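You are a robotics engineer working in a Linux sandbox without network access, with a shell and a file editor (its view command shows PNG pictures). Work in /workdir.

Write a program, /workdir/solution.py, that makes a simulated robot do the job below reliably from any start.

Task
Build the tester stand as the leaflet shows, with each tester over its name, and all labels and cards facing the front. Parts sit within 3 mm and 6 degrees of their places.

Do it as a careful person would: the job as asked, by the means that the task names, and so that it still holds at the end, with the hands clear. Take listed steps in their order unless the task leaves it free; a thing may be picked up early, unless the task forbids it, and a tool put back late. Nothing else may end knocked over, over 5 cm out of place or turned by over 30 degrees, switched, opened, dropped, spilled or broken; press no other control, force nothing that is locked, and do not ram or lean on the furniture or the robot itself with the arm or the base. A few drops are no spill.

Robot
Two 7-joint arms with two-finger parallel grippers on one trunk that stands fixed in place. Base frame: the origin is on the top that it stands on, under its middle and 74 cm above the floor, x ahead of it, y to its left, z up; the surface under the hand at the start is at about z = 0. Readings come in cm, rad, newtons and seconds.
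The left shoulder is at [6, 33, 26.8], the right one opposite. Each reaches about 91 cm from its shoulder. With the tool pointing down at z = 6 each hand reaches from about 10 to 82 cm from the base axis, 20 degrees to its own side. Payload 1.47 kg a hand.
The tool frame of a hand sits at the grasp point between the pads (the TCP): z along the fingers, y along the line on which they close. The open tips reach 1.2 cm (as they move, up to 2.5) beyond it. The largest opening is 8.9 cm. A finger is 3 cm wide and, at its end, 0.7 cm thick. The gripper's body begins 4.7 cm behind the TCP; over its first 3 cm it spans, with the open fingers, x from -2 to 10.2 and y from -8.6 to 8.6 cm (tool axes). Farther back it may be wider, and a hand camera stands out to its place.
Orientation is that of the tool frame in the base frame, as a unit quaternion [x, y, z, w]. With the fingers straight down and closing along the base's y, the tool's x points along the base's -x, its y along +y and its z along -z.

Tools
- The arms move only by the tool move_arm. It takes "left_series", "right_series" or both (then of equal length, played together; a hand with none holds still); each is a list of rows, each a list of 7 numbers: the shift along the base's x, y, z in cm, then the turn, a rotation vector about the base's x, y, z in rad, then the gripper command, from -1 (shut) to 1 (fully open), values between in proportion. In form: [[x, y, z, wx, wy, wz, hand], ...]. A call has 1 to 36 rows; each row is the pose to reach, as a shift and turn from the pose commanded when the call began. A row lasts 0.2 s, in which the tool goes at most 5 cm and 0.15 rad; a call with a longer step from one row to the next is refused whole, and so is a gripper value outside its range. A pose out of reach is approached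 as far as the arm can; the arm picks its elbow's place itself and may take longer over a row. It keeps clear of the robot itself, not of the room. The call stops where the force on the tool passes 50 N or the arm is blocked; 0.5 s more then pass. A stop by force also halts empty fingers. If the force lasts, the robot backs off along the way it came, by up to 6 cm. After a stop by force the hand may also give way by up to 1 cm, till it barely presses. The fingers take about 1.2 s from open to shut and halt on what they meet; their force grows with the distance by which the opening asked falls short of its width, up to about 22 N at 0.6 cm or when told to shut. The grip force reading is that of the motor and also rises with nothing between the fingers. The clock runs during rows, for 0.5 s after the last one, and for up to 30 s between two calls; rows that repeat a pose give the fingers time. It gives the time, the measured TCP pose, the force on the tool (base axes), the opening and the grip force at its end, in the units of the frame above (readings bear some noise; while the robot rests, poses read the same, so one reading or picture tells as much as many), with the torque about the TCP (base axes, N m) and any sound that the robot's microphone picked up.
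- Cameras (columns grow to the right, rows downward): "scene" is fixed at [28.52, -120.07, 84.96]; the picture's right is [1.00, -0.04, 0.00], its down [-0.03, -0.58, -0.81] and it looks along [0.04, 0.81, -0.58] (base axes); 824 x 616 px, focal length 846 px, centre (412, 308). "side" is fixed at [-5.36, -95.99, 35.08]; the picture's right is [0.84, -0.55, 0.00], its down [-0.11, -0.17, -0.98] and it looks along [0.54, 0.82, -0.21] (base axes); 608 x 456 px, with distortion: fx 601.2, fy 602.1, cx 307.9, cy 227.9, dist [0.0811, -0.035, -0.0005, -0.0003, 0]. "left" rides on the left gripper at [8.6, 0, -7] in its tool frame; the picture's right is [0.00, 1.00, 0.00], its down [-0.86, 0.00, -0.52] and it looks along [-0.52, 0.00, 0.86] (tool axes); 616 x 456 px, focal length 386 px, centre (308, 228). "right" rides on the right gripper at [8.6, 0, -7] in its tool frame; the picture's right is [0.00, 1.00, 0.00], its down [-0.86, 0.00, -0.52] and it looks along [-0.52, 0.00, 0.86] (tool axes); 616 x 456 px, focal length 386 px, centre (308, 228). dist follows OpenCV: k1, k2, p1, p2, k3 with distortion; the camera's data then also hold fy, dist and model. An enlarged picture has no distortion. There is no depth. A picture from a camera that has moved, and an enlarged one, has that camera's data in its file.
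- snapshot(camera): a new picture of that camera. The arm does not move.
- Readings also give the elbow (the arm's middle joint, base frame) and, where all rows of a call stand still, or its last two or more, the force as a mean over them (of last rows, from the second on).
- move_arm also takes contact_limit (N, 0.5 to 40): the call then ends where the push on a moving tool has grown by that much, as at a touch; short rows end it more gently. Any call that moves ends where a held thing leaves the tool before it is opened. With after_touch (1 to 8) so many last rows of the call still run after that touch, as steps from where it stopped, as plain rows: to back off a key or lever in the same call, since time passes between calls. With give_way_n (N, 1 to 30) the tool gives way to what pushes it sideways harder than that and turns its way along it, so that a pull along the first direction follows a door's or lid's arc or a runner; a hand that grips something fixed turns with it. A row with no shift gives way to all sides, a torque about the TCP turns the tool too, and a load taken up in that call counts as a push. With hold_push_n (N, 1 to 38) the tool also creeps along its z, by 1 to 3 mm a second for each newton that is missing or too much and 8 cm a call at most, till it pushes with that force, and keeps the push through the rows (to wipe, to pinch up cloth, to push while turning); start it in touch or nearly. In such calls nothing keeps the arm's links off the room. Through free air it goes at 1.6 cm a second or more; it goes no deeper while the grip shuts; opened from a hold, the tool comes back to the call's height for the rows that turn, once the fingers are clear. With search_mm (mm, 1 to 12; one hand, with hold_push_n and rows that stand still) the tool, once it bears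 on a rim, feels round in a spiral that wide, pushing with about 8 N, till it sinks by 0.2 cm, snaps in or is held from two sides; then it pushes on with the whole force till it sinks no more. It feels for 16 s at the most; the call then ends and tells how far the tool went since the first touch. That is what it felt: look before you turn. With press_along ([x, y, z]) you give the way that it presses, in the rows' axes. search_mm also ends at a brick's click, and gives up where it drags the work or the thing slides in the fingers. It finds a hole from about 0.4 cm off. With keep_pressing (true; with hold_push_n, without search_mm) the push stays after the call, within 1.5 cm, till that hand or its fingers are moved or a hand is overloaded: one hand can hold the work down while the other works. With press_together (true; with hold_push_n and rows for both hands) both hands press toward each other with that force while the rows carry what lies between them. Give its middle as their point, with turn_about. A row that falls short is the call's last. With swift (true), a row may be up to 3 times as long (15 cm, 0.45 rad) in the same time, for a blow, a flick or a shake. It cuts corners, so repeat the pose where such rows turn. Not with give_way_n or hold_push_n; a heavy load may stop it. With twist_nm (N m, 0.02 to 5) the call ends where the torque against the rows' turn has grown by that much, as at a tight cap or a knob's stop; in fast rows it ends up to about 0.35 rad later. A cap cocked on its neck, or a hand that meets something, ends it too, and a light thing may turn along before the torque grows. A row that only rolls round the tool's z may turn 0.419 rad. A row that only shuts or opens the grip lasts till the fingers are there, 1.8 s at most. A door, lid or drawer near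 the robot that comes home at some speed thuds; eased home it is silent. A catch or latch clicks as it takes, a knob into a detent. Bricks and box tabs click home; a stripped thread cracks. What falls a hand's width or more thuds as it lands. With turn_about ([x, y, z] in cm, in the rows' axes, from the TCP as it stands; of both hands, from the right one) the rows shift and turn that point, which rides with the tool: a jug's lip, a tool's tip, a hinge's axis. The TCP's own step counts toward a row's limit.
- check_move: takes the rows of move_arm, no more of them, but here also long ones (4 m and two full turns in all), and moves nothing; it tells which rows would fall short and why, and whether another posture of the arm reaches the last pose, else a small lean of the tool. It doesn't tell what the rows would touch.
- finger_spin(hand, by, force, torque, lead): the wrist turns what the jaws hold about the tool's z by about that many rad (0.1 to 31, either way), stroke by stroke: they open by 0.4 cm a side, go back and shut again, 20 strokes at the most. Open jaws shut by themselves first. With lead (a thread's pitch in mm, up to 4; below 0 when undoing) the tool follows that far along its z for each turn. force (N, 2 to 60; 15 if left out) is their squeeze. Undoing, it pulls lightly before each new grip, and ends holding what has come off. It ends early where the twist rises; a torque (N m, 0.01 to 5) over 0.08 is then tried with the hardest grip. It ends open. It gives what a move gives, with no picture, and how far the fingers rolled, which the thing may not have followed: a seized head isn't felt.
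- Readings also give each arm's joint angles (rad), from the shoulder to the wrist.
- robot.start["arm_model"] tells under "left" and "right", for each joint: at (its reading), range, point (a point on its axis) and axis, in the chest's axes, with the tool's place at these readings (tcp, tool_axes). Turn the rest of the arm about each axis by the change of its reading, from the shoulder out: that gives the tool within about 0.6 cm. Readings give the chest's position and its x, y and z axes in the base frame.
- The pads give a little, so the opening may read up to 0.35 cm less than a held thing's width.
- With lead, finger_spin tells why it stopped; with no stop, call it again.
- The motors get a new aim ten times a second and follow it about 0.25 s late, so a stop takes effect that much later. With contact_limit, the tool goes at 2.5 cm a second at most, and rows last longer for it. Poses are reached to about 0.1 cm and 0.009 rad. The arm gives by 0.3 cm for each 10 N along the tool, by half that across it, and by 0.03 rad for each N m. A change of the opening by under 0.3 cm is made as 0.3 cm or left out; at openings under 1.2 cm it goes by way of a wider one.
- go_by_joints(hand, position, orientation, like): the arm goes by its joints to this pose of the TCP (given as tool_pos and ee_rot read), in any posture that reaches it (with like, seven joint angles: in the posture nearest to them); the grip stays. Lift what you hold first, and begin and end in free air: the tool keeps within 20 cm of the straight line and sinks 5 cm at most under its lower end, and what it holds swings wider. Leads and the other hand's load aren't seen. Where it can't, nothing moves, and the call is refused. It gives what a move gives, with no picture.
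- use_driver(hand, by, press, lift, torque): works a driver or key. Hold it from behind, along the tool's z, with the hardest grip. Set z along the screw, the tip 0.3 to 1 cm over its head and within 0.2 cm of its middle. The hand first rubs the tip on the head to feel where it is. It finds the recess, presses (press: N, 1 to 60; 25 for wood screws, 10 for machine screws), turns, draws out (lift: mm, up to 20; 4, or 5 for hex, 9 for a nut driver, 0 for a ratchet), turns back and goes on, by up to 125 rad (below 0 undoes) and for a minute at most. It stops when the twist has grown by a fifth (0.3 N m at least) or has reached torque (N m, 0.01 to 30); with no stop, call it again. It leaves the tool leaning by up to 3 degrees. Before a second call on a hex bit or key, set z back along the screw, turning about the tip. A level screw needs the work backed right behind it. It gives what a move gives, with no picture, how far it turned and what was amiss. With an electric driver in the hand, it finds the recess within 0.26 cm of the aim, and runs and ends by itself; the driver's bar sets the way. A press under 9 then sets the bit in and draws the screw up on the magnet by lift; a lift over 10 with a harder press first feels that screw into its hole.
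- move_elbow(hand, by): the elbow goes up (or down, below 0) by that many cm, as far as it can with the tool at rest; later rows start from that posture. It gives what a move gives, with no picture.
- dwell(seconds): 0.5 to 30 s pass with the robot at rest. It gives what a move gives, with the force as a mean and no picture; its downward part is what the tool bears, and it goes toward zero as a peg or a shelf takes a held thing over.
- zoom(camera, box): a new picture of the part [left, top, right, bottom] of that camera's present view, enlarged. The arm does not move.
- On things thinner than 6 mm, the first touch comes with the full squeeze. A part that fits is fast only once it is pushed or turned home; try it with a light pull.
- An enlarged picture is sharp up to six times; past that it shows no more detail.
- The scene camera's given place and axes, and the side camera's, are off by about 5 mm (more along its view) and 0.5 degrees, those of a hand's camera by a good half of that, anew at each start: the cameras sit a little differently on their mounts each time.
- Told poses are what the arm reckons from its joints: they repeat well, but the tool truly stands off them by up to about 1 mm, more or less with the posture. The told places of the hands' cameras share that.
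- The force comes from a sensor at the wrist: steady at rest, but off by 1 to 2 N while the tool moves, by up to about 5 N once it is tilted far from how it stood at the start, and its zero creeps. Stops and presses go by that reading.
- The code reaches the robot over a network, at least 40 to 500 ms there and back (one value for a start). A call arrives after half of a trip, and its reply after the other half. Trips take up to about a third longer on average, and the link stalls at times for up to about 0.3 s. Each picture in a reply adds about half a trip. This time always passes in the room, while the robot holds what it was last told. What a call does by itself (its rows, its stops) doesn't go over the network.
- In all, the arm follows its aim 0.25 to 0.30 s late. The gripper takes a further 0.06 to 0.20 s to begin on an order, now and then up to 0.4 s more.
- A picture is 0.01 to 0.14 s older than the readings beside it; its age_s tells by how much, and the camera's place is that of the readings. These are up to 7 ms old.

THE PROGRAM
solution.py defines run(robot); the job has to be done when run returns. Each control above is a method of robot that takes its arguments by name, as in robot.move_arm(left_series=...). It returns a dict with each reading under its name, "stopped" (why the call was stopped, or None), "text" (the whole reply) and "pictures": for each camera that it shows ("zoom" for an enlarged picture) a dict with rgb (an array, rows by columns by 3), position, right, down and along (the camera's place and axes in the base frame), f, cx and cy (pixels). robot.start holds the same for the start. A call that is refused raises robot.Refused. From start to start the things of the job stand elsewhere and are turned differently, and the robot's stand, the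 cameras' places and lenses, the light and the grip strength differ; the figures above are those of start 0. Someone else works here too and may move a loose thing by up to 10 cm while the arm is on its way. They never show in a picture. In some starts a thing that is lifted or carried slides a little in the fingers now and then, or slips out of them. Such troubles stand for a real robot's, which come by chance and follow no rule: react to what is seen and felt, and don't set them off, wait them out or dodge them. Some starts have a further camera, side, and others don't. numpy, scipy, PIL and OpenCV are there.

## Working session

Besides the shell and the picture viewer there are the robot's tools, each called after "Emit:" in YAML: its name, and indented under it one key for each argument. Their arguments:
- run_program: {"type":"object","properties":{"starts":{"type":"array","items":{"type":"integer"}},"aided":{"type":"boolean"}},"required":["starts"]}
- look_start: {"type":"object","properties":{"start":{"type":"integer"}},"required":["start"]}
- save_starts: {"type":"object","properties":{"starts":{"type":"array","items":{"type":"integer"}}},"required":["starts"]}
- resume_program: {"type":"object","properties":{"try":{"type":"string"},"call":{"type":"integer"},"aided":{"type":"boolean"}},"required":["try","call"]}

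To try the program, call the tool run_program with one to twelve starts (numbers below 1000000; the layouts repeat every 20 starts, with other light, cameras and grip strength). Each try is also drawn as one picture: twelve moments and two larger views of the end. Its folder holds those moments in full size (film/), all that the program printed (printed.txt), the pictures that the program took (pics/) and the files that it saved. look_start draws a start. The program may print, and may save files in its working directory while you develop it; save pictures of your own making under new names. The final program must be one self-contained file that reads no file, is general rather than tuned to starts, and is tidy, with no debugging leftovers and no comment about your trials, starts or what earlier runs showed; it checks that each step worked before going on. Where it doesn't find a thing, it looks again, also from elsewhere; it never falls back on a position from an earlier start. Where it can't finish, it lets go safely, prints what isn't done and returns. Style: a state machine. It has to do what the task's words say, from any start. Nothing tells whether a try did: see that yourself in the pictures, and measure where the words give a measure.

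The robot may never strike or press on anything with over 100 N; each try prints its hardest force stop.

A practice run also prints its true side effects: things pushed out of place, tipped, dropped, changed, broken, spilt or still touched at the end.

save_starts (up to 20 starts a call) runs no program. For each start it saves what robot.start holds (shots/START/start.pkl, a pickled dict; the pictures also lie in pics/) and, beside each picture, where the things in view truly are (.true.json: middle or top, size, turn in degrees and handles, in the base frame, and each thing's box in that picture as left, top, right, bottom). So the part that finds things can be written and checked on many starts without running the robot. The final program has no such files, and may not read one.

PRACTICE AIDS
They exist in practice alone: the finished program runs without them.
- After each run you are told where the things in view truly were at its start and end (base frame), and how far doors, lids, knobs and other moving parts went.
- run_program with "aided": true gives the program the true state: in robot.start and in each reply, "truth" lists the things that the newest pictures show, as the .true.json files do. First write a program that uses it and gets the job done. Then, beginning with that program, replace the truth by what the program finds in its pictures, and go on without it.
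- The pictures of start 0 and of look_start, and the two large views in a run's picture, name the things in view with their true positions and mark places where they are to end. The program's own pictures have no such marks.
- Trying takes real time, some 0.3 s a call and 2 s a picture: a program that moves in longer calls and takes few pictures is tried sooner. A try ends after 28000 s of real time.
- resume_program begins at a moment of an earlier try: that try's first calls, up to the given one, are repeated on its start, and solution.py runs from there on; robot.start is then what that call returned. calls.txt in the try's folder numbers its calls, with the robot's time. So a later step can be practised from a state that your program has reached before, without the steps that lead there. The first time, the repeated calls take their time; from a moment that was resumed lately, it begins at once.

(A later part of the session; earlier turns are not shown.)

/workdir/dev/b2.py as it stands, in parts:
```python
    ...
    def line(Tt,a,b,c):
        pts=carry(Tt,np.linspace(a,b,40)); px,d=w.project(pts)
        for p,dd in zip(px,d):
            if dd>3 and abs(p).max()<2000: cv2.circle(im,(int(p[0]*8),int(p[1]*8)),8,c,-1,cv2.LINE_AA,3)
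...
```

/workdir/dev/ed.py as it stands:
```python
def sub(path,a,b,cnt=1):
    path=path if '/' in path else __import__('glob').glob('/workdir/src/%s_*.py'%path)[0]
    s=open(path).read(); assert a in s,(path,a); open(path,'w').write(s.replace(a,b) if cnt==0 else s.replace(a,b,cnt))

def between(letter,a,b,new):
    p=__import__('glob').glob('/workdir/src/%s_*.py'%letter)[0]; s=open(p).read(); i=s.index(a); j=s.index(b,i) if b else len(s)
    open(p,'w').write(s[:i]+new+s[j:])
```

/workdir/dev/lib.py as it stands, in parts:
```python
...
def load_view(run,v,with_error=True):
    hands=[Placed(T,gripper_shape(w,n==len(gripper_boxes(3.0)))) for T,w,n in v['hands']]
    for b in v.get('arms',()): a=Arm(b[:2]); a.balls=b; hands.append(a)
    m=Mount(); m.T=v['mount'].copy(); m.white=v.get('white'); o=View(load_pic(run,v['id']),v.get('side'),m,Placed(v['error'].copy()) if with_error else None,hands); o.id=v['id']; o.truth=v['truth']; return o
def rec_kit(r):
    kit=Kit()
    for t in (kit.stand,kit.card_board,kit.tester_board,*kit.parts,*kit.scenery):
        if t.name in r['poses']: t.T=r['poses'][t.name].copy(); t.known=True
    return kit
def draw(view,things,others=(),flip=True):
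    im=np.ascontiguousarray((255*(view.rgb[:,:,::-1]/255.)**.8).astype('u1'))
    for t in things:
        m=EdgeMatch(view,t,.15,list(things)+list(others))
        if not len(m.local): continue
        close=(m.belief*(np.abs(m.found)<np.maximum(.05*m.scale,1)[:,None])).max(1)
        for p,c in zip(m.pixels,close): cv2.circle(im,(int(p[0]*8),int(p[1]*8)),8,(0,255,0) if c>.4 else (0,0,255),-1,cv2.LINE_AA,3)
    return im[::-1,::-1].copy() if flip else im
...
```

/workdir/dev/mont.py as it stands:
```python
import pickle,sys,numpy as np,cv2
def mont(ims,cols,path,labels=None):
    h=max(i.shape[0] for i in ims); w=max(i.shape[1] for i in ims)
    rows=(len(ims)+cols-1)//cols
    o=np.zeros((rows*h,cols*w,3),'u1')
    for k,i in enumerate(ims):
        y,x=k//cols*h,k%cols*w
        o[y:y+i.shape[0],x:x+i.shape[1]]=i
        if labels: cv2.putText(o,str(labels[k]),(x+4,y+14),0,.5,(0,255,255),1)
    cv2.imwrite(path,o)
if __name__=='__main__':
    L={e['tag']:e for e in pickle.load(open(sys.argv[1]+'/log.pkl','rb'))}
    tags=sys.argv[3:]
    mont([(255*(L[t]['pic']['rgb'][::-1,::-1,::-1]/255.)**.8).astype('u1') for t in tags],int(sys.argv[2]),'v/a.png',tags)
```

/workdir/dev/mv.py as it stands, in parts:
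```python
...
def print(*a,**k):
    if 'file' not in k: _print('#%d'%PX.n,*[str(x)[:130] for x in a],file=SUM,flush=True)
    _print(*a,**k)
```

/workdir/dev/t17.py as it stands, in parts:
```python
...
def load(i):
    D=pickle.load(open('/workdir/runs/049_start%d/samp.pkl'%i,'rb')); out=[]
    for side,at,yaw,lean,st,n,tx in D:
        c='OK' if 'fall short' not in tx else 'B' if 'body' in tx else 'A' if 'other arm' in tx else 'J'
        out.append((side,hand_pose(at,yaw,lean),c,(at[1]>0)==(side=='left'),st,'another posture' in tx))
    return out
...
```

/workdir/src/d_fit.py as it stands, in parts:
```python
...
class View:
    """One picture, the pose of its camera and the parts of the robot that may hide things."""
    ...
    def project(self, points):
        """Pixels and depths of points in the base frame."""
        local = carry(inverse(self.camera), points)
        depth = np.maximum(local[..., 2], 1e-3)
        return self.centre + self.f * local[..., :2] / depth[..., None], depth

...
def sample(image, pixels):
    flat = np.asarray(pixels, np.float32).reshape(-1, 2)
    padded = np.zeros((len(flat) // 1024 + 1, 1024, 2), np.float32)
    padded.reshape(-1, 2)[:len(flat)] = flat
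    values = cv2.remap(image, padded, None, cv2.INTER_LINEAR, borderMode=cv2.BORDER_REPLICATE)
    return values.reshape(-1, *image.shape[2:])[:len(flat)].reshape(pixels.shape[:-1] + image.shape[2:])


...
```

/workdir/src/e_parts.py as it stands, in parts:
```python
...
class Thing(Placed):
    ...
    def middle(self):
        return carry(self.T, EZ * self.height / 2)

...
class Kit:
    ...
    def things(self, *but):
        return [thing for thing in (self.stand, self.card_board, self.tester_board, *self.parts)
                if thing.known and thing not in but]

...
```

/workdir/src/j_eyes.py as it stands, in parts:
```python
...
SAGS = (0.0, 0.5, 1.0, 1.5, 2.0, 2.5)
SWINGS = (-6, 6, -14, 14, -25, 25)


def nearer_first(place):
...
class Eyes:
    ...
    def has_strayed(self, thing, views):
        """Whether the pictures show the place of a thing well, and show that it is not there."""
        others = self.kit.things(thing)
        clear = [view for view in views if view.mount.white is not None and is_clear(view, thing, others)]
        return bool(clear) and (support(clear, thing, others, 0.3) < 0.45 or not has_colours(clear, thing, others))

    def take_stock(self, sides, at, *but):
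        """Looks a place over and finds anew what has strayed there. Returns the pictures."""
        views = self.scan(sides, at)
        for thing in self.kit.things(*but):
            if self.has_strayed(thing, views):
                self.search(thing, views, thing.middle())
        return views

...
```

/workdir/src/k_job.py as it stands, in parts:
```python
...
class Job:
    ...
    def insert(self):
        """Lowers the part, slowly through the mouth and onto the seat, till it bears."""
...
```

```bash
cd /workdir; cat src/g_* src/d_*
```

```text
# ---------------------------------------------------------------- finding things

WORK_AREA = np.array([8.0, -62.0]), np.array([54.0, 62.0])
GRID, SEARCH_RADIUS = 0.5, 22.0
DIRECTIONS = 8
TIPS = (15, 30, 42, 54, 64, 73, 82, 90, 98, 107, 118, 135, 180)
CARD_TIPS = (0, -7, 7, -15, 15, -25, 25, 90)
INKED, BLANK = 0.035, 0.02


def colour_match(rgb, colour):
    """How well shares of white match a colour, in light or shade."""
    level = np.maximum(rgb.max(axis=-1), 0.02)
    tint = np.linalg.norm(rgb / level[..., None] - np.float32(colour) / max(colour), axis=-1)
    return np.exp(-0.5 * ((tint / 0.14) ** 2 + (np.log(level / max(colour)) / 0.6) ** 2))


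def in_sight(view, points, others):
    seen = view.within(view.project(points)[0], 2)
    for other in [*view.limbs, *others]:
        seen &= ~other.hides(points, view.eye, 0.05)
    return seen


def has_colours(views, thing, others):
    """Whether the pictures have a thing's colours where they should."""
    matches = []
    for view in views:
        local = thing.shape.surface(carry(inverse(thing.T), view.eye))
        local = local[in_sight(view, carry(thing.T, local), [other for other in others if isinstance(other, Part)])]
        paint = thing.paint(thing.T, local)
        if paint:
            rgb = sample(view.blurred(1.4), view.project(carry(thing.T, local))[0]) / view.mount.white
            matches += list(np.max([colour_match(rgb, colour) * shown for colour, shown in paint], axis=0))
    return len(matches) < 3 or np.mean(matches) > 0.25


def direction_bins(normals):
    return np.arctan2(normals[..., 1], normals[..., 0]) / np.pi * DIRECTIONS


def steepest_slopes(view):
    """The slopes along the columns and rows of a picture, at each pixel in the channel that changes most."""
    image = 16 * np.sqrt(blur(view, 1.0))
    dx, dy = cv2.Sobel(image, cv2.CV_32F, 1, 0), cv2.Sobel(image, cv2.CV_32F, 0, 1)
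    steepest = np.hypot(dx, dy).argmax(axis=-1)[..., None]
    return (np.take_along_axis(slope, steepest, -1)[..., 0] for slope in (dx, dy))


def edge_nearness(view, known):
    """For each direction, how near each pixel is to an edge across it that no known thing explains."""
    dx, dy = steepest_slopes(view)
    edges = cv2.Canny(dx.astype(np.int16), dy.astype(np.int16), 10, 22, L2gradient=True)
    for thing in known:
        for pixel in EdgeMatch(view, thing, 0.2, known).pixels:
            cv2.circle(edges, [int(v + 0.5) for v in pixel], 2, 0, -1)
    direction, near = direction_bins(np.dstack([dx, dy])), np.empty((DIRECTIONS, *edges.shape), np.float32)
    for k in range(DIRECTIONS):
        across = np.abs((direction - k + DIRECTIONS / 2) % DIRECTIONS - DIRECTIONS / 2) < 1
        distance = cv2.distanceTransform(np.uint8(~((edges > 0) & across)), cv2.DIST_L2, 3)
        near[k] = np.exp(-0.5 * (np.minimum(distance, 20) / 2.5) ** 2)
    near -= 0.4 * near.mean(axis=0)
    return near


class Clues:
    """Rates how well one picture shows a thing at a pose T, moved by each of many shifts."""

    def __init__(self, view, thing, known):
        self.view, self.thing, self.nearness = view, thing, edge_nearness(view, known)
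        self.matches = {}

    def match(self, colour):
        """How well each pixel has a colour; a card's is spread a little, as it may show as a mere sliver."""
        if colour not in self.matches:
            sigma, spread = (0.7, 5) if self.thing.is_card else (1.4, 1)
            match = colour_match(self.view.blurred(sigma) / np.float32(self.view.mount.white), colour)
            self.matches[colour] = cv2.dilate(match, np.ones((spread, spread)))
        return self.matches[colour]

    def pixels(self, points, shifts):
        """Rows and columns of the shifted points, and which of them are in the picture."""
        view, camera = self.view, self.view.camera
        local, moves = np.float32(carry(inverse(camera), points).T), np.float32(shifts @ camera[:3, :3]).T
        x, y, z = local[:, None] + moves[..., None]
        scale = np.float32(view.f) / np.maximum(z, 1)
        column, row = ((v * scale + float(middle + 0.5)).astype(np.int32) for v, middle in zip((x, y), view.centre))
        inside = (column > 0) & (column < view.size[0]) & (row > 0) & (row < view.size[1])
        return row * inside, column * inside, inside

    def colour(self, T, shifts):
        """For each shift, how well each of some points on the thing has its colour."""
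        local = self.thing.shape.surface(carry(inverse(T), self.view.eye))
        paint = self.thing.paint(T, local)
        if not paint:
            return np.ones((len(shifts), 1))
        row, column, inside = self.pixels(carry(T, local), shifts)
        return np.max([self.match(colour)[row, column] * shown for colour, shown in paint], axis=0) * inside

    def outline(self, T, shifts):
        local, across, weight = self.thing.shape.contour(carry(inverse(T), self.view.eye), self.view.f)
        some = np.searchsorted(np.cumsum(weight), (np.arange(60) + 0.5) / 60 * weight.sum())
        direction = np.round(direction_bins(across[some] @ T[:3, :3].T @ self.view.camera[:3, :3])).astype(int)
        row, column, inside = self.pixels(carry(T, local[some]), shifts)
        return (self.nearness[direction % DIRECTIONS, row, column] * inside).mean(axis=1)


class Terrain:
    """The heights of what a part may come to rest on, or against, around a place."""

    CELL, CELLS = 0.25, 300

    def __init__(self, middle, things):
        self.middle, self.heights = middle[:2], np.zeros((self.CELLS, self.CELLS), np.float32)
        boxes = [carry(thing.T, box_corners(*box)) for thing in things for box in thing.shape.boxes]
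        for corners in sorted(boxes, key=lambda corners: corners[:, 2].max()):
            outline = cv2.convexHull(self.cells(corners[:, :2] - self.middle) + self.CELLS // 2)
            cv2.fillConvexPoly(self.heights, outline, float(corners[:, 2].max()))
        self.beside = cv2.dilate(self.heights, np.ones((5, 5), np.uint8))

    def cells(self, offsets):
        return np.round(offsets / self.CELL).astype(np.int32)

    def rests(self, thing, T, offsets):
        """Of the level offsets from a pose T, those at which a thing is at rest, each with the height for that."""
        skin = carry(T, thing.skin) - (*self.middle, 0)
        skin = skin[np.argsort(skin[:, 2])]
        tiles = np.round(skin[:, :2] / max(1.2, thing.height / 7))
        under = skin[np.unique(tiles, axis=0, return_index=True)[1]]
        strides = [1, self.CELLS]
        index = ((self.cells(offsets) + self.CELLS // 2) @ strides)[:, None] + self.cells(under[:, :2]) @ strides
        height = (self.heights.take(index) - np.float32(under[:, 2])).max(axis=1)
        touches = height[:, None] + np.float32(under[:, 2]) - self.beside.take(index) < 0.6
        along = under[:, :2] @ unit(T[:2, 2])
        steady = touches[:, along < 0.3].any(axis=1) & touches[:, along > -0.3].any(axis=1)
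        return np.c_[offsets, height][steady]


def attitudes(thing, fallen):
    """The ways in which a thing may be turned, with its middle over the origin."""
    if not isinstance(thing, Part):
        return [spin(EZ, yaw) for yaw in range(-132, -47, 3) if not fallen]
    if fallen:
        rolls = (0, 180 if thing.is_card else 90)
        turns = [spin(EZ, yaw) @ spin(EX, tip) @ spin(EZ, roll)
                 for yaw, tip, roll in itertools.product(range(0, 360, 8), TIPS, rolls)
                 if tip <= 90 or not (thing.reversible or thing.is_card)]
    elif thing.is_card:
        turns = [spin(EZ, yaw) @ spin(EY, tip) for yaw, tip in itertools.product(range(-180, 1, 6), CARD_TIPS)]
    else:
        turns = [spin(EZ, yaw) for yaw in range(0, 180, 12)]
    return [turn @ shift(z=-thing.height / 2) for turn in turns]


def possible_poses(thing, kit, near, fallen):
    """The ways in which a thing may rest around a place: each a pose and the shifts that it may have."""
    terrain = Terrain(near, kit.things(thing) + kit.known_scenery())
    steps = np.arange(-SEARCH_RADIUS, SEARCH_RADIUS + GRID, GRID)
    offsets = np.array(list(itertools.product(steps, steps)))
    offsets = offsets[np.all((offsets + near[:2] > WORK_AREA[0]) & (offsets + near[:2] < WORK_AREA[1]), axis=1)]
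    for T in (shift(*near[:2]) @ T for T in attitudes(thing, fallen)):
        yield T, terrain.rests(thing, T, offsets) if isinstance(thing, Part) else np.pad(offsets, ((0, 0), (0, 1)))
    if thing.is_card and not fallen:
        yield from ((T, np.zeros((1, 3))) for T in kit.perches(thing))


def guesses(views, thing, kit, near, fallen):
    """The poses around a place at which the pictures seem to show a thing, the likeliest first."""
    clues, rated = [Clues(view, thing, kit.things(thing) + kit.known_scenery()) for view in views], []
    for T, shifts in possible_poses(thing, kit, near, fallen):
        likeness = np.hstack([clue.colour(T, shifts) for clue in clues])
        colour = np.minimum(1, 1.5 * likeness.sum(axis=1) / max(likeness.shape[1], 1))
        shifts, colour = shifts[colour > 0.35], colour[colour > 0.35]
        if len(shifts):
            scores = colour * np.mean([clue.outline(T, shifts) for clue in clues], axis=0)
            rated += [(scores[i], pose(shifts[i]) @ T) for i in np.argsort(-scores)[:6]]
    taken = []
    for score, T in sorted(rated, key=lambda entry: -entry[0]):
        if score > 0.15 and all(thing.displacement(T, other) > 0.9 for other in taken):
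            taken.append(T)
            yield T


def ink(view, part, others):
    """The contrast of fine detail on the face that a part turns to the camera; None if it is hidden."""
    eye = carry(inverse(part.T), view.eye)
    points = carry(part.T, part.label_points(-np.sign(eye[1]), 64))
    seen = in_sight(view, points.reshape(-1, 3), others).reshape(64, 64)
    seen = cv2.erode(np.uint8(seen), np.ones((9, 9), np.uint8)) > 0
    if seen.mean() < 0.4 or abs(unit(eye - EZ * part.height / 2)[1]) < 0.15:
        return None
    face = np.log(sample(view.blurred(0.7), view.project(points)[0]).mean(axis=-1) + 10)
    detail = cv2.GaussianBlur(face, (0, 0), 1.2) - cv2.GaussianBlur(face, (0, 0), 1.2, sigmaY=5)
    return np.percentile(np.abs(detail[seen]), 80)


def shows_print(view, part, others):
    """Whether the face that a part turns to the camera bears its writing; None if that is unclear."""
    contrast = ink(view, part, others)
    return None if contrast is None or BLANK < contrast < INKED else bool(contrast >= INKED)


# ---------------------------------------------------------------- fitting shapes to pictures

class Placed:
    """Anything whose pose T can be estimated: a thing, a camera's mount or an arm's error."""

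    def __init__(self, T=None, shape=None):
        self.T = np.eye(4) if T is None else T
        self.shape = shape

    def hides(self, points, eye, margin):
        back = inverse(self.T)
        return self.shape.hides(carry(back, points), carry(back, eye), margin)


class Mount(Placed):
    """How a camera truly sits on its hand and, once it is calibrated, how it renders white."""

    def __init__(self):
        super().__init__()
        self.white = None


class View:
    """One picture, the pose of its camera and the parts of the robot that may hide things."""

    def __init__(self, picture, side, mount=None, error=None, limbs=()):
        self.rgb, self.side = np.asarray(picture["rgb"], np.uint8), side
        self.f, self.centre = picture["f"], np.array([picture["cx"], picture["cy"]]) - 0.5
        self.size = np.array(self.rgb.shape[1::-1])
        axes = np.column_stack([picture[key] for key in ("right", "down", "along")])
        self.told = pose(picture["position"], Rotation.from_matrix(axes).as_matrix())
        self.mount, self.error, self.limbs = mount or Mount(), error or Placed(), list(limbs)

    @property
    def camera(self):
        return self.error.T @ self.told @ self.mount.T

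    @property
    def eye(self):
        return self.camera[:3, 3]

    def project(self, points):
        """Pixels and depths of points in the base frame."""
        local = carry(inverse(self.camera), points)
        depth = np.maximum(local[..., 2], 1e-3)
        return self.centre + self.f * local[..., :2] / depth[..., None], depth

    def within(self, pixels, border=0.0):
        return np.all((pixels >= border) & (pixels <= self.size - 1 - border), axis=-1)

    def blurred(self, sigma):
        return blur(self, 0.7 * 2 ** max(0, round(np.log2(sigma / 0.7))))

    def slope(self, points):
        """How the pixels of points change with their places: n x 2 x 3."""
        pixels, depth = self.project(points)
        axes = self.camera[:3, :3].T
        return (self.f * axes[:2] - (pixels - self.centre)[..., None] * axes[2]) / depth[:, None, None]


def blur(view, sigma):
    return cv2.GaussianBlur(np.float32(view.rgb), (0, 0), sigma)


def sample(image, pixels):
    flat = np.asarray(pixels, np.float32).reshape(-1, 2)
    padded = np.zeros((len(flat) // 1024 + 1, 1024, 2), np.float32)
    padded.reshape(-1, 2)[:len(flat)] = flat
    values = cv2.remap(image, padded, None, cv2.INTER_LINEAR, borderMode=cv2.BORDER_REPLICATE)
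    return values.reshape(-1, *image.shape[2:])[:len(flat)].reshape(pixels.shape[:-1] + image.shape[2:])


class EdgeMatch:
    """The edges that a picture shows near the contour of a thing, up to reach (cm) away."""

    TAPS, PEAKS = 29, 4

    def __init__(self, view, thing, reach, others):
        self.view, self.thing = view, thing
        eye = view.eye
        local, across, weight = thing.shape.contour(carry(inverse(thing.T), eye), view.f)
        points = carry(thing.T, local)
        pixels, depth = view.project(points)
        keep = view.within(pixels, 4) & (depth > 3)
        for other in view.limbs + [other for other in others if other is not thing]:
            keep[keep] = ~other.hides(points[keep], eye, 0.06)
        self.local, self.weight, self.pixels, self.whole = local[keep], weight[keep], pixels[keep], weight.sum()
        self.scale = view.f / depth[keep]
        if len(self.local):
            self.normal = unit((across[keep] @ thing.T[:3, :3].T @ view.camera[:3, :3])[:, :2])
            self.find_peaks(reach)

    def find_peaks(self, reach):
        half = self.TAPS // 2
        self.span = np.maximum(reach * self.scale, 2.0)
        step = np.maximum(self.span / (half - 2), 0.5)
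        sideways = self.normal[:, ::-1] * [1, -1] * np.maximum(0.04 * self.scale, 0.7)[:, None]
        offsets = np.arange(-half, half + 1) * step[:, None]
        line = self.pixels[:, None] + offsets[..., None] * self.normal[:, None]
        image = self.view.blurred(0.7 * np.median(step))
        profile = np.mean([sample(image, line + k * sideways[:, None]) for k in range(-2, 3)], axis=0)
        change = np.linalg.norm(profile[:, 2:] - profile[:, :-2], axis=-1) / np.minimum(step, 1)[:, None]
        change /= np.sqrt(np.maximum(profile[:, 1:-1].mean(axis=-1), 30) / 130)
        before, middle, after = change[:, :-2], change[:, 1:-1], change[:, 2:]
        peak = (middle > before) & (middle >= after) & self.view.within(line[:, 2:-2], 1)
        best = np.argsort(-middle * peak, axis=1)[:, :self.PEAKS]
        before, middle, after, peak, offsets = (np.take_along_axis(v, best, 1) for v in (
            before, middle, after, peak, offsets[:, 2:-2]))
        bend = np.minimum(before - 2 * middle + after, -1e-6)
        self.found = offsets + step[:, None] * np.clip(0.5 * (before - after) / bend, -0.5, 0.5)
        floor = np.maximum(7.0, 0.25 * middle[:, :1])
        self.belief = peak * middle ** 3 / (middle ** 3 + floor ** 3)

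    def gaps(self, width):
        """For each point, the way (px) to its likely edge and the trust in that edge."""
        points = carry(self.thing.T, self.local)
        way = self.found - dot(self.view.project(points)[0] - self.pixels, self.normal)[:, None]
        odds = self.belief * np.exp(-0.5 * (way / width[:, None]) ** 2)
        total = odds.sum(axis=1)
        return points, dot(odds, way) / np.maximum(total, 1e-9), total / (total + 0.15)


def fit(views, things, free, reaches=(0.6, 0.3, 0.15, 0.1), others=()):
    """Adjusts the poses in free till the things' contours lie on the pictures' edges.

    free maps each pose holder to its likely error (3 shifts in cm, 3 turns in degrees), in its
    own frame or, given as a pair, in another frame.
    """
    holders = list(free)
    spreads, frames = zip(*(error if isinstance(error, tuple) else (error, holder.T) for holder, error in free.items()))
    units = np.tile([1, 1, 1] + [np.pi / 180] * 3, len(holders))
    prior = np.diag((np.maximum(np.concatenate(spreads), 1e-4) * units) ** -2.0)
    starts = [inverse(frame) @ holder.T for frame, holder in zip(frames, holders)]
    x = np.zeros(len(prior))
    for reach in reaches:
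        matches = [EdgeMatch(view, thing, reach, [*things, *others]) for view in views for thing in things]
        for share in (0.6, 0.45, 0.3, 0.22, 0.22):
            normal, pull = prior.copy(), -prior @ x
            for match in matches:
                if not len(match.local):
                    continue
                view, width = match.view, np.maximum(share * match.span, 0.7)
                points, way, trust = match.gaps(width)
                slope = np.einsum("ni,nij->nj", match.normal, view.slope(points))
                rows = np.zeros((len(points), len(x)))
                for holder, sign, outer in ((match.thing, 1, np.eye(4)), (view.error, -1, np.eye(4)),
                                            (view.mount, -1, view.error.T @ view.told)):
                    if holder in free:
                        i = 6 * holders.index(holder)
                        frame = outer @ frames[i // 6] @ pose(x[i:i + 3])
                        rows[:, i:i + 3] = sign * slope @ frame[:3, :3]
                        rows[:, i + 3:i + 6] = sign * np.cross(points - frame[:3, 3], slope) @ frame[:3, :3]
                weight = trust * match.weight / (1.0 + (0.03 * match.scale) ** 2 + width ** 2)
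                normal += rows.T @ (rows * weight[:, None])
                pull += rows.T @ (way * weight)
            x += np.linalg.solve(normal, pull)
            for i, holder in enumerate(holders):
                holder.T = frames[i] @ twist(x[6 * i:6 * i + 6]) @ starts[i]


def tally(views, thing, others, slack=0.05):
    """How much of a thing's contour lies on edges, how much of it is visible and how much there is."""
    got = visible = whole = 0.0
    for view in views:
        match = EdgeMatch(view, thing, 3 * slack, others)
        whole += match.whole
        if len(match.local):
            close = np.abs(match.found) < np.maximum(slack * match.scale, 1.0)[:, None]
            got += match.weight @ np.minimum(1.5 * (match.belief * close).max(axis=1), 1)
            visible += match.weight.sum()
    return got, visible, whole


def support(views, thing, others=(), slack=0.05, least=0.0):
    """The share of a thing's visible contour that lies on edges; the least share of it counts as visible."""
    got, visible, whole = tally(views, thing, others, slack)
    return got / max(visible, least * whole, 10.0)


def evidence(views, thing, others):
    """How much more of a thing's visible contour lies on edges than off them."""
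    got, visible, _ = tally(views, thing, others)
    return 2 * got - visible


def is_clear(view, thing, others):
    """Whether a picture has a good part of a thing's place in sight."""
    _, visible, whole = tally([view], thing, others)
    return visible > 0.4 * whole


def best_fit(views, thing, tries, others, enough):
    """Fits a thing from each try (pose, likely error, reaches) till one is good enough. Returns the best support."""
    best, best_pose = 0.0, thing.T
    for thing.T, spread, reaches in tries:
        fit(views, [thing], {thing: spread}, reaches, others)
        score = support(views, thing, others)
        if score > best + 0.02:
            best, best_pose = score, thing.T
        if best > enough:
            break
    thing.T = best_pose
    return best
```

```bash
cd /workdir; grep -c "STRAYED" runs/052_*/log.txt; grep -h "not where\|not seen\|No hand" runs/052_*/printed.txt; grep -h "track.*-> False" runs/052_*/log.txt | cut -c1-170; cat dev/moved.py; cat dev/endv.py; ls runs/052_start171; for d in runs/052_*; do echo $d $(grep -c " LIFT " $d/log.txt) lifts $(grep -c " INSERT " $d/log.txt) inserts $(tail -1 $d/log.txt); done
```

```text
runs/052_start171/log.txt:1
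runs/052_start172/log.txt:0
runs/052_start173/log.txt:0
runs/052_start174/log.txt:8
runs/052_start175/log.txt:0
runs/052_start176/log.txt:0
runs/052_start178/log.txt:0
runs/052_start179/log.txt:0
runs/052_start181/log.txt:0
runs/052_start185/log.txt:1
runs/052_start186/log.txt:0
runs/052_start190/log.txt:0
from lib import *
import re
n=0
for d in sorted(glob.glob('/workdir/runs/0*')):
    if not os.path.exists(d+'/rec.pkl'): continue
    s=int(d.split('start')[1])
    try: kit=truth_kit(s%20); R=pickle.load(open(d+'/rec.pkl','rb'))
    except Exception as e: continue
    first={}
    for l in open(d+'/log.txt'):
        m=re.match(r'#\d+ t=\d+ rt=\d+ (\w+) (.*)',l)
        if m and m[1]=='TAKE' and m[2].strip() not in first: first[m[2].strip()]=int(l.split()[0][1:])
    n+=1
    for p in (*kit.parts,kit.stand):
        if not p.known: continue
        recs=[r for r in R if p.name in r['poses'] and r['n']<=first.get(p.name,-1 if p is not kit.stand else 9999)]
        if recs:
            e=recs[-1]['poses'][p.name][:2,3]-p.T[:2,3]
            if np.linalg.norm(e)>.8: print(os.path.basename(d),p.name,e.round(1))
print(n)
"""endv.py RUN...: the last review's wide pictures"""
import sys,glob,os,cv2,numpy as np
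tiles=[]
for r in sys.argv[1:]:
    d=glob.glob('/workdir/runs/*'+r)[0]
    fs=sorted(glob.glob(d+'/pics/*.png'),key=lambda f:int(os.path.basename(f).split('_')[0]))
    im=cv2.imread(fs[-9])[::-1,::-1].copy(); im=cv2.resize(im,(616,456))
    cv2.putText(im,r,(5,20),0,.6,(0,0,255),2); tiles.append(im)
while len(tiles)%3: tiles.append(tiles[0]*0)
cv2.imwrite('/workdir/v/end.png',np.vstack([np.hstack(tiles[i:i+3]) for i in range(0,len(tiles),3)]))
arm.txt
calls.txt
film
film.png
log.txt
pics
printed.txt
rec.pkl
solution.py
runs/052_start171 9 lifts 8 inserts END cpu 133 rss 229 MB
runs/052_start172 7 lifts 6 inserts END cpu 1010 rss 268 MB
runs/052_start173 9 lifts 8 inserts END cpu 139 rss 228 MB
runs/052_start174 8 lifts 9 inserts END cpu 266 rss 261 MB
runs/052_start175 8 lifts 10 inserts END cpu 143 rss 240 MB
runs/052_start176 8 lifts 9 inserts END cpu 151 rss 240 MB
runs/052_start178 10 lifts 8 inserts END cpu 161 rss 245 MB
runs/052_start179 8 lifts 8 inserts END cpu 128 rss 237 MB
runs/052_start181 9 lifts 8 inserts END cpu 157 rss 245 MB
runs/052_start185 14 lifts 9 inserts END cpu 326 rss 243 MB
runs/052_start186 10 lifts 8 inserts END cpu 171 rss 223 MB
runs/052_start190 9 lifts 8 inserts END cpu 166 rss 243 MB
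```

```bash
cd /workdir; grep -n "STRAYED" -B6 -A6 runs/052_start174/log.txt | grep -v short | cut -c1-190 | head -120; grep -n "STRAYED" -B4 -A4 runs/052_start171/log.txt | cut -c1-190; cd dev; python3 moved.py | tail -20
```

```text
21-#86 t=125 rt=212 LOCATE right post
22-    #89 track right post left -> True [24.86 19.52  0.71] y-94.9 t0.1  sup [0.98]
23-#89 t=150 rt=219 MAKE_PLAN right post
24-  plan right cost 0.0 w 1.6 yaw -5>-10 lean -0 final
25-#96 t=160 rt=229 APPROACH right post
26-    #100 track right post right -> True [24.95 19.67  0.76] y-95.3 t0.1  sup [0.99]
27:    #101 STRAYED price ticket  [0.87]
28:    #114 STRAYED plinth  [0.15, 0.0, 0.0]
29-    #114 search plinth -> False [ 18.68 -18.51   0.6 ] y56.2 t0.1  sup 0.04 cpu 11
30-#114 t=195 rt=270 CHOOSE right post
31-#114 t=195 rt=270 LOCATE right post
32-    #117 track right post left -> True [24.77 19.56  0.81] y-94.7 t0.1  sup [0.93]
33-#117 t=209 rt=275 MAKE_PLAN right post
34-  plan right cost 0.0 w 1.6 yaw -5>-10 lean -0 final
35-#122 t=215 rt=279 APPROACH right post
36-    #126 track right post right -> True [24.92 19.66  0.74] y-95.5 t0.2  sup [1.0]
37:    #127 STRAYED price ticket  [0.86]
38-#127 t=222 rt=283 TAKE right post
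39-      #129 move_arm right [24.95, 19.64, 9.67] F [0.0, 0.1, 0.1] w 3.4  
40-    #130 track right post right -> True [24.92 19.65  0.81] y-95.4 t0.0  sup [0.99]
41-  width 1.60 held-nominal [ 0.02 -0.01  0.04 -0.19  0.12 -0.45]
42-#133 t=233 rt=287 LIFT right post
43-      #134 move_arm right [24.93, 19.63, 15.07] F [0.2, 0.1, -0.3] w 1.6  
--
62-#175 t=284 rt=335 LOCATE left post
63-    #178 track left post left -> True [26.06 32.42  0.73] y-95.5 t0.4  sup [0.91]
64-#178 t=289 rt=340 MAKE_PLAN left post
65-  plan right cost 1.4 w 1.6 yaw -5>-10 lean -0 final
66-#184 t=297 rt=347 APPROACH left post
67-    #189 track left post right -> True [26.2  32.59  0.76] y-95.6 t0.2  sup [0.98]
68:    #190 STRAYED price ticket  [0.9]
69:    #203 STRAYED tester board  [0.21, 0.0, 0.0]
70-    #203 search tester board -> False [ 25.96 -24.41   0.06] y-79.5 t0.4  sup 0.08 cpu 1
71:    #203 STRAYED plinth  [0.29, 0.0, 0.0]
72-    #203 search plinth -> False [ 18.68 -18.51   0.6 ] y56.2 t0.1  sup 0.15 cpu 12
73:    #203 STRAYED foot talc  [0.26, 0.0, 0.0]
74-    #204 search foot talc -> False [ 29.87 -19.1    0.66] y100.4 t0.1  sup 0.10 cpu 41
75:    #204 STRAYED hand lotion  [0.11, 0.0, 0.0]
76-    #204 search hand lotion -> False [ 25.65 -31.3    0.6 ] y43.5 t0.3  sup 0.02 cpu 30
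77-#204 t=334 rt=600 CHOOSE left post
78-#204 t=334 rt=600 LOCATE left post
79-    #207 track left post left -> True [26.03 32.44  0.74] y-95.3 t0.3  sup [0.96]
80-#207 t=397 rt=608 MAKE_PLAN left post
81-  plan right cost 1.4 w 1.6 yaw -5>-10 lean -0 final
156-#386 t=596 rt=564 MAKE_PLAN night lotion
157-  plan right cost 0.4 w 4.0 yaw 135>13 lean 15 final
158-#390 t=600 rt=567 APPROACH night lotion
159-    #395 track night lotion right -> True [ 30.98 -31.71   0.62] y45.0 t0.1  sup [0.99]
160:    #396 STRAYED card board  [0.22]
161-#396 t=610 rt=573 TAKE night lotion
162-      #398 move_arm right [31.03, -31.79, 7.56] F [0.7, -0.2, 0.5] w 5.8  
163-    #399 track night lotion right -> True [ 31.   -31.66   0.65] y45.8 t0.0  sup [1.0]
164-  width 4.04 held-nominal [-0.07 -0.05  0.01  0.08 -0.14 -0.13]
013_start0 right post [ 0.7 13. ]
013_start0 left post [ -0.7 -13. ]
013_start3 right post [ 1.2 12.9]
013_start3 left post [ -1.7 -12.9]
014_start1 right post [-0.9 13. ]
014_start1 left post [  0.8 -12.9]
016_start6 right post [ 0. 13.]
016_start6 left post [  1.4 -13.5]
017_start6 right post [-0. 13.]
017_start6 left post [  0.1 -13.1]
044_start14 stand [ 3.3 -0.7]
044_start3 stand [5.9 1.3]
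045_start14 price ticket [-0.8 15.3]
045_start14 stand [ 0.9 18.7]
045_start5 stand [1.3 2.9]
123
```

```bash
cd /workdir; ls runs/052_start174/pics | awk -F_ '$1>=100 && $1<=115' | grep png; sed -n 100,116p runs/052_start174/calls.txt | cut -c1-150; python3 - <<'E'
import cv2,glob,numpy as np,os
fs=[f for f in sorted(glob.glob('/workdir/runs/052_start174/pics/*.png')) if 101<=int(os.path.basename(f).split('_')[0])<=114]
print(fs)
ims=[cv2.imread(f)[::-1,::-1] for f in fs][:4]
cv2.imwrite('/workdir/v/a.png',np.vstack([np.hstack(ims[:2]),np.hstack(ims[2:4])]))
E
```

```text
100_zoom.png
101_zoom.png
102_zoom.png
103_zoom.png
105_zoom.png
106_zoom.png
110_zoom.png
100 168.6 s zoom
101 168.9 s snapshot
102 169.3 s check_move
103 174.8 s move_arm
104 177.7 s move_arm
105 177.8 s snapshot
106 178.1 s check_move
107 183.2 s move_arm
108 183.4 s check_move
109 188.9 s move_arm
110 191.8 s move_arm
111 191.9 s snapshot
112 192.2 s check_move
113 195.2 s move_arm
114 195.4 s snapshot
115 207.2 s check_move
116 209.1 s move_arm
['/workdir/runs/052_start174/pics/101_zoom.png', '/workdir/runs/052_start174/pics/102_zoom.png', '/workdir/runs/052_start174/pics/103_zoom.png', '/workdir/runs/052_start174/pics/105_zoom.png', '/workdir/runs/052_start174/pics/106_zoom.png', '/workdir/runs/052_start174/pics/110_zoom.png']
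```

View /workdir/v/a.png

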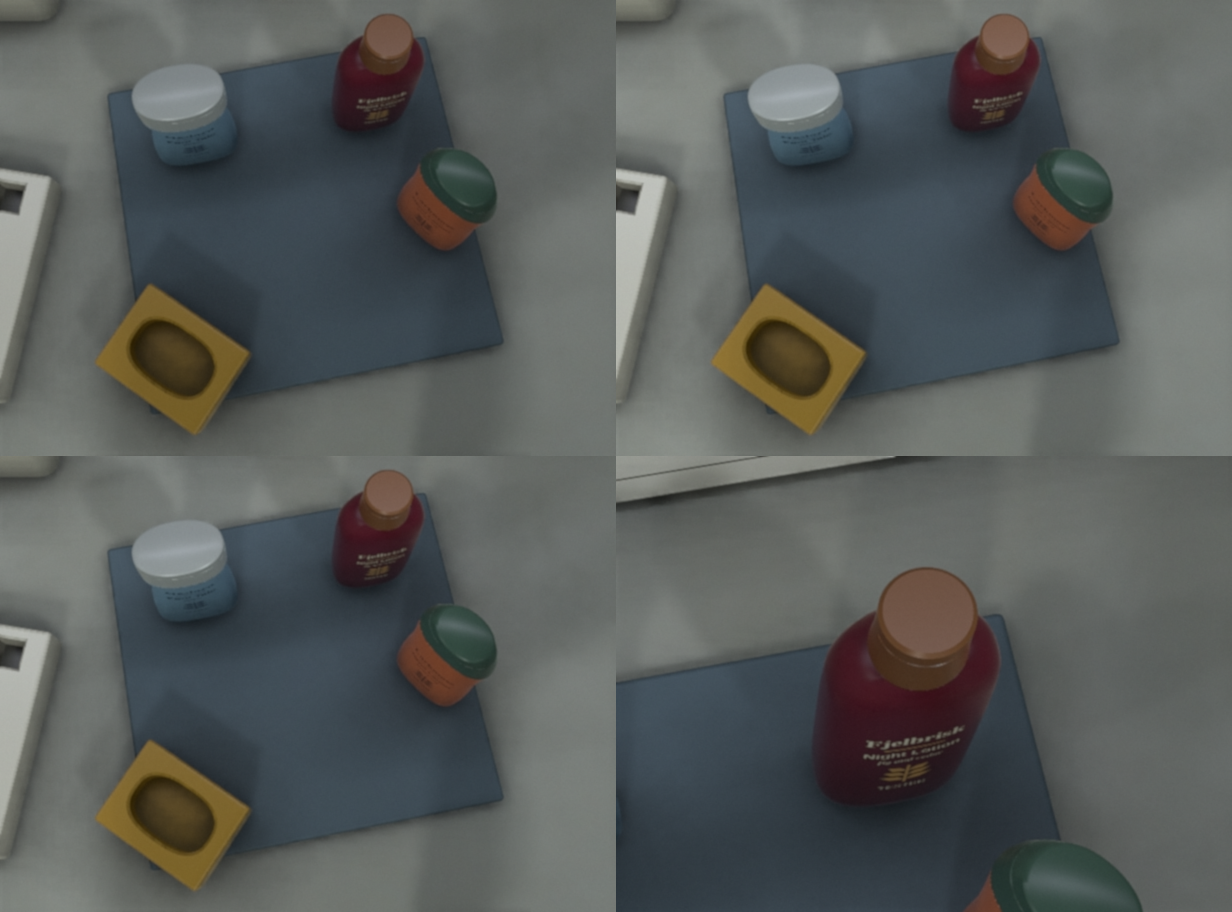

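```bash
cd /workdir; cat dev/r3.py; sed -n 1,80p dev/lib.py
```

```text
from lib import *
ims=[];lab=[]
for a in sys.argv[2:]:
    run,n=a.split(':'); run='runs/'+run; R=pickle.load(open(run+'/rec.pkl','rb'))
    r=[r for r in R if r['n']==int(n)][0]
    kit=rec_kit(r); th=[t for t in kit.things() if t.name in r['things']]
    for v in r['views']:
        w=load_view(run,v); ims.append(draw(w,th,kit.things())); lab.append(run[5:]+' '+v['id'])
mont(ims,int(sys.argv[1]),'v/a.png',lab)
import glob,sys,os,pickle,time,json
exec(compile(''.join(open(f).read() for f in sorted(glob.glob('/workdir/src/*.py'))),'all','exec'))
sys.path.insert(0,'/workdir/dev')
from mont import mont
np.set_printoptions(precision=2,suppress=True,linewidth=170)
def show(T): return '%s yaw %.1f tilt %.1f'%(np.round(T[:3,3],2),heading(T),tilt(T))
class Fake:
    class Refused(Exception): pass
    def __init__(s,n): s.start=pickle.load(open(f'/workdir/shots/{n}/start.pkl','rb'))
    def check_move(s,**k): return {'text':''}
NAMES={'stand':'tester stand','night lotion':'night lotion tester','foot talc':'foot talc tester','hand lotion':'hand lotion tester'}
def truth_kit(n):
    T={}
    for f in glob.glob(f'/workdir/shots/{n}/pics/*.true.json'):
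        for t in json.load(open(f))['things']: T[t['name'],tuple(t['centre'])]=t
    kit=Kit()
    posts=sorted((t for t in T.values() if t['name']=='grooved post'),key=lambda t:t['centre'][1])
    for th in (kit.stand,kit.card_board,kit.tester_board,*kit.parts):
        c=[t for t in T.values() if t['name']==NAMES.get(th.name,th.name)]
        if th in kit.posts: c=posts[kit.posts.index(th):][:1]
        if not c or c[0].get('yaw') is None: continue
        t=c[0]; th.T=pose((*t['centre'][:2],t['foot_top_z'][0]))@spin(EZ,t['yaw']); th.known=True
    return kit
@functools.lru_cache(None)
def pic_map(run):
    calls=[int(l.split()[0]) for l in open(run+'/calls.txt') if l.split()[-1] in('zoom','snapshot')]
    files=sorted((os.path.basename(f)[:-4] for f in glob.glob(run+'/pics/*.png') if not os.path.basename(f).startswith('000')),key=lambda f:int(f.split('_')[0]))
    assert len(calls)==len(files),(len(calls),len(files))
    return dict(zip(calls,files))
def load_pic(run,id):
    id=pic_map(run)[int(id.split('_')[0])]
    j=json.load(open(f'{run}/pics/{id}.json')); j['rgb']=cv2.imread(f'{run}/pics/{id}.png')[:,:,::-1]; return j
def load_view(run,v,with_error=True):
    hands=[Placed(T,gripper_shape(w,n==len(gripper_boxes(3.0)))) for T,w,n in v['hands']]
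    for b in v.get('arms',()): a=Arm(b[:2]); a.balls=b; hands.append(a)
    m=Mount(); m.T=v['mount'].copy(); m.white=v.get('white'); o=View(load_pic(run,v['id']),v.get('side'),m,Placed(v['error'].copy()) if with_error else None,hands); o.id=v['id']; o.truth=v['truth']; return o
def rec_kit(r):
    kit=Kit()
    for t in (kit.stand,kit.card_board,kit.tester_board,*kit.parts,*kit.scenery):
        if t.name in r['poses']: t.T=r['poses'][t.name].copy(); t.known=True
    return kit
def draw(view,things,others=(),flip=True):
    im=np.ascontiguousarray((255*(view.rgb[:,:,::-1]/255.)**.8).astype('u1'))
    for t in things:
        m=EdgeMatch(view,t,.15,list(things)+list(others))
        if not len(m.local): continue
        close=(m.belief*(np.abs(m.found)<np.maximum(.05*m.scale,1)[:,None])).max(1)
        for p,c in zip(m.pixels,close): cv2.circle(im,(int(p[0]*8),int(p[1]*8)),8,(0,255,0) if c>.4 else (0,0,255),-1,cv2.LINE_AA,3)
    return im[::-1,::-1].copy() if flip else im
def snapshots(run):
    """full snapshots of a run with the last poses known in it"""
    R=pickle.load(open(run+'/rec.pkl','rb')); seen=set(); out=[]
    for r in R:
        for v in r['views']:
            if v['id'] not in seen and 'zoom' not in v['id']: seen.add(v['id']); out.append((r,v))
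    return R,out
def whites(run,R):
    kit=rec_kit(R[-1]); W={}
    for side,r in zip(SIDES,[r for r in R if r['tag']=='calibrate']):
        P=carry(kit.stand.T,[(x,y,2.4) for x in(-7,-4,4,7) for y in(-3,3)])
        W[side]=np.median(np.vstack([sample(w.rgb,w.project(P)[0]) for w in (load_view(run,v) for v in r['views'])]),0)
    return W
def true_scenery(kit,n):
    T={}
    for f in glob.glob('/workdir/shots/%d/pics/*.true.json'%n):
        for t in json.load(open(f))['things']: T[t['name']]=t
    def P(n): t=T[n]; return pose((*t['centre'][:2],0))@spin(EZ,t['yaw'])
    for th,tr in zip(kit.scenery,(P('linen basket')@shift(0,-11.2),P('tester stand leaflet')@shift(0,-9.65))): th.T=tr; th.known=True
def desc(p):
    g=p.grasp.tool; t=p.start@g
    return '%s %s %s%.1f at%.1f play%.1f roll%.0f yaw %.0f>%.0f tilt %.0f'%(p.part.name,type(p.grasp).__name__,p.side[0].upper(),p.cost,g[2,3],p.grasp.play,p.grasp.roll,hand_yaw(t),hand_yaw(p.goal@g),180-tilt(t))+('' if p.final else ' @'+show(p.goal)+' | '+desc(p.sequels[0]))
```

```bash
cd /workdir; cat > dev/r4.py <<'E'
from lib import *
run='runs/052_start174'; R=pickle.load(open(run+'/rec.pkl','rb')); ims=[];lab=[]
for r in R:
    if r['tag']=='strayed' and (r['n'],r['things'][0]) in((101,'price ticket'),(114,'plinth'),(203,'plinth'),(203,'foot talc')):
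        kit=rec_kit(r); v=r['views'][0]; w=load_view(run,v); ims.append(draw(w,kit.things(),kit.things())); lab.append(v['id']+r['things'][0])
mont(ims,2,'v/a.png',lab)
E
PYTHONPATH=dev python3 dev/r4.py
```

```text
Traceback (most recent call last):
  File "/workdir/dev/r4.py", line 1, in <module>
    from lib import *
  File "/workdir/dev/lib.py", line 2, in <module>
    exec(compile(''.join(open(f).read() for f in sorted(glob.glob('/workdir/src/*.py'))),'all','exec'))
    ~~~~^^^^^^^^^^^^^^^^^^^^^^^^^^^^^^^^^^^^^^^^^^^^^^^^^^^^^^^^^^^^^^^^^^^^^^^^^^^^^^^^^^^^^^^^^^^^^^^
  File "all", line 13, in <module>
    T={}
ModuleNotFoundError: No module named 'cv2'
```

View /workdir/v/a.png

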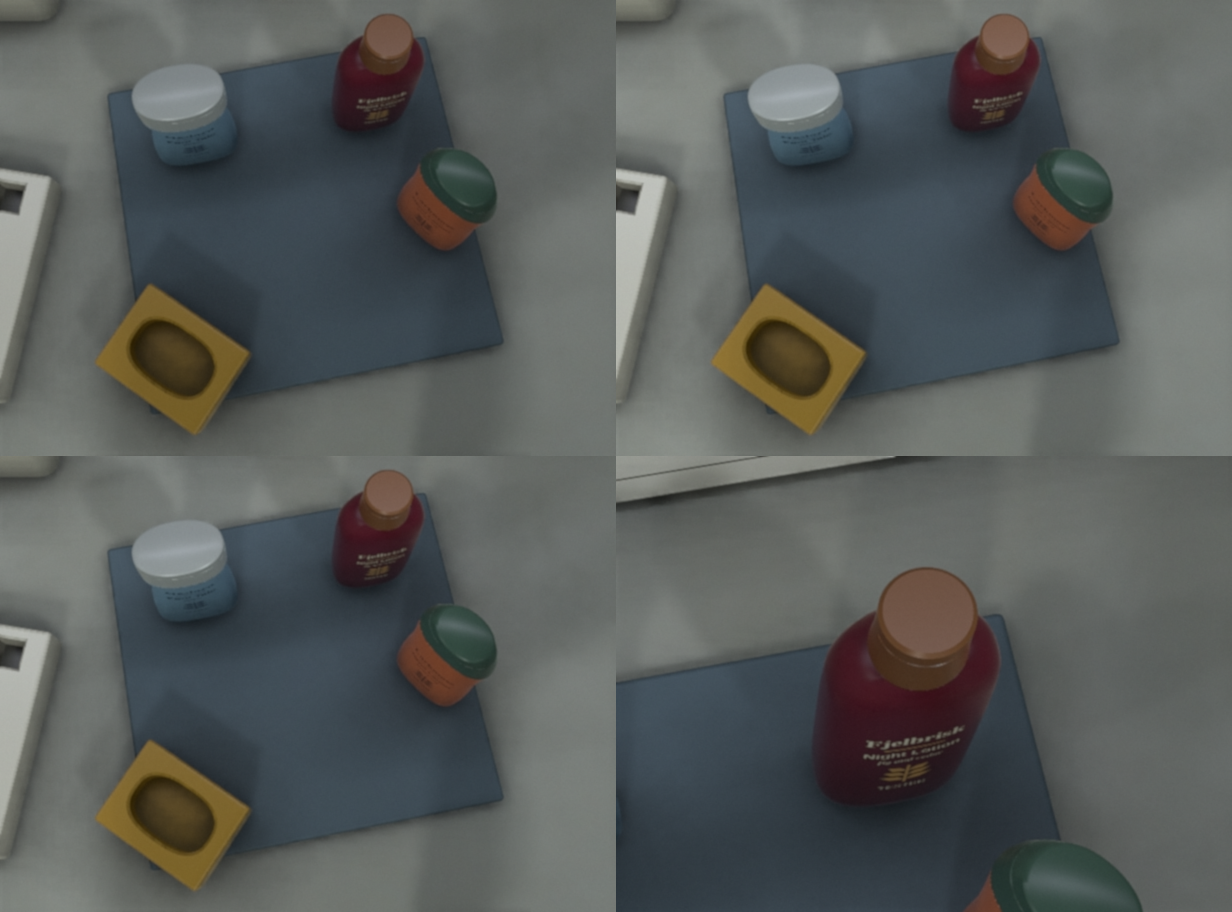

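```bash
cd /workdir; python3 dev/r4.py && echo ok
```

```text
ok
```

View /workdir/v/a.png

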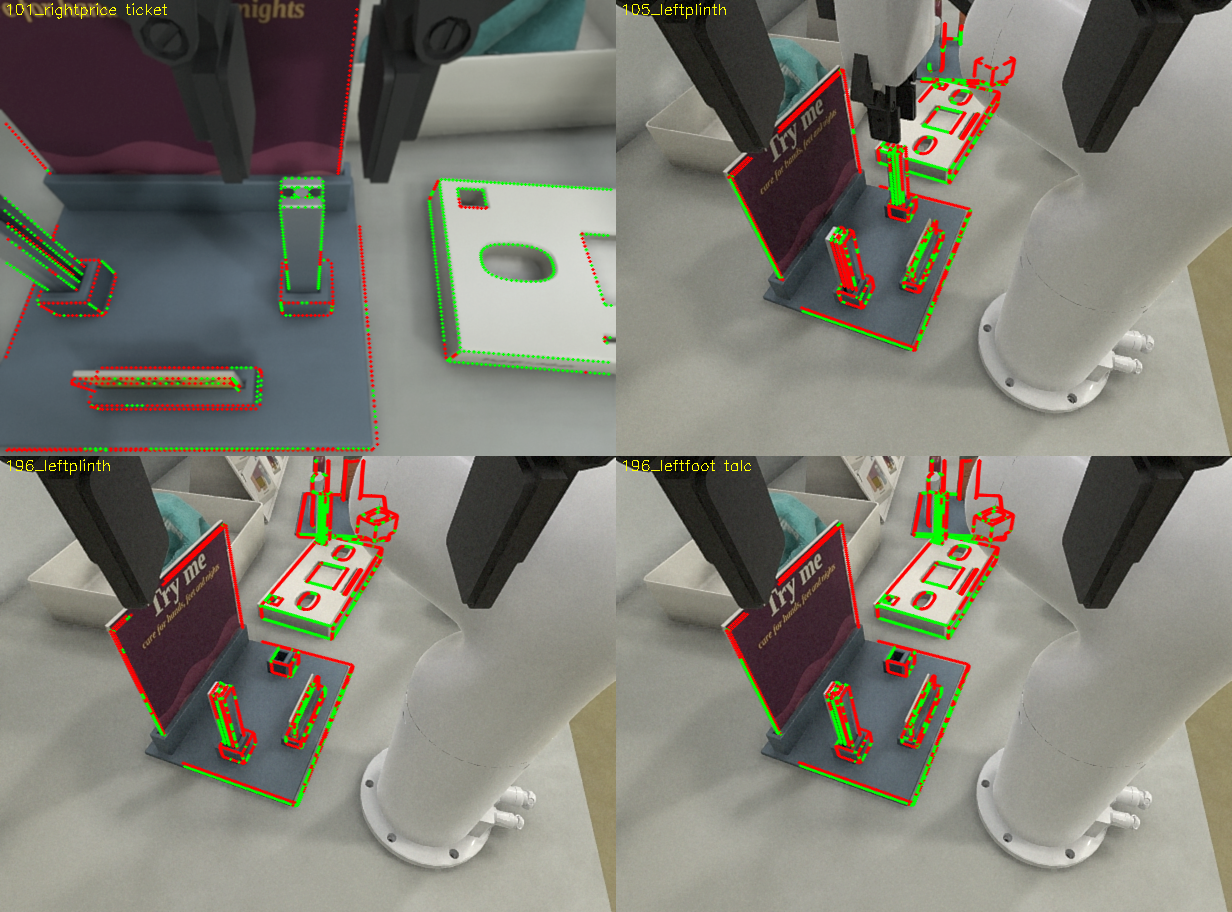

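```bash
cd /workdir; python3 - <<'E'
import sys
sys.path.insert(0,'/workdir/dev')
from ed import *
sub('j','def take_stock(self, sides, at, *but):','def take_stock(self, sides, at):')
sub('j','''        for thing in self.kit.things(*but):
            if self.has_strayed(thing, views):''','''        for thing in self.kit.things():
            if np.linalg.norm(thing.middle() - at) < NEARBY and self.has_strayed(thing, views):''')
sub('j','SWINGS = (-6, 6, -14, 14, -25, 25)\n','SWINGS = (-6, 6, -14, 14, -25, 25)\nNEARBY = 32.0\n')
E
cat > dev/top.py <<'E'
from lib import *
ims=[]
for n in (0,5,10,6):
    s=pickle.load(open(f'/workdir/shots/{n}/start.pkl','rb')); v=View(s['pictures']['scene'],'s')
    xs,ys=np.meshgrid(np.arange(100,-40,-.3),np.arange(130,-60,-.3),indexing='ij')
    im=sample(np.float32(v.rgb),v.project(np.dstack([xs,ys,0*xs]))[0]).astype('u1')[:,:,::-1].copy()
    for y in range(120,-60,-20): cv2.putText(im,str(y),(int((130-y)/.3),12),0,.4,(0,0,255)); cv2.line(im,(int((130-y)/.3),0),(int((130-y)/.3),999),(0,0,255))
    for x in range(80,-40,-20): cv2.putText(im,str(x),(0,int((100-x)/.3)),0,.4,(0,0,255)); cv2.line(im,(0,int((100-x)/.3)),(999,int((100-x)/.3)),(0,0,255))
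    ims.append(im)
cv2.imwrite('/workdir/v/a.png',np.vstack([np.hstack(ims[:2]),np.hstack(ims[2:])]))
E
python3 dev/top.py
```

```text
(no output)
```

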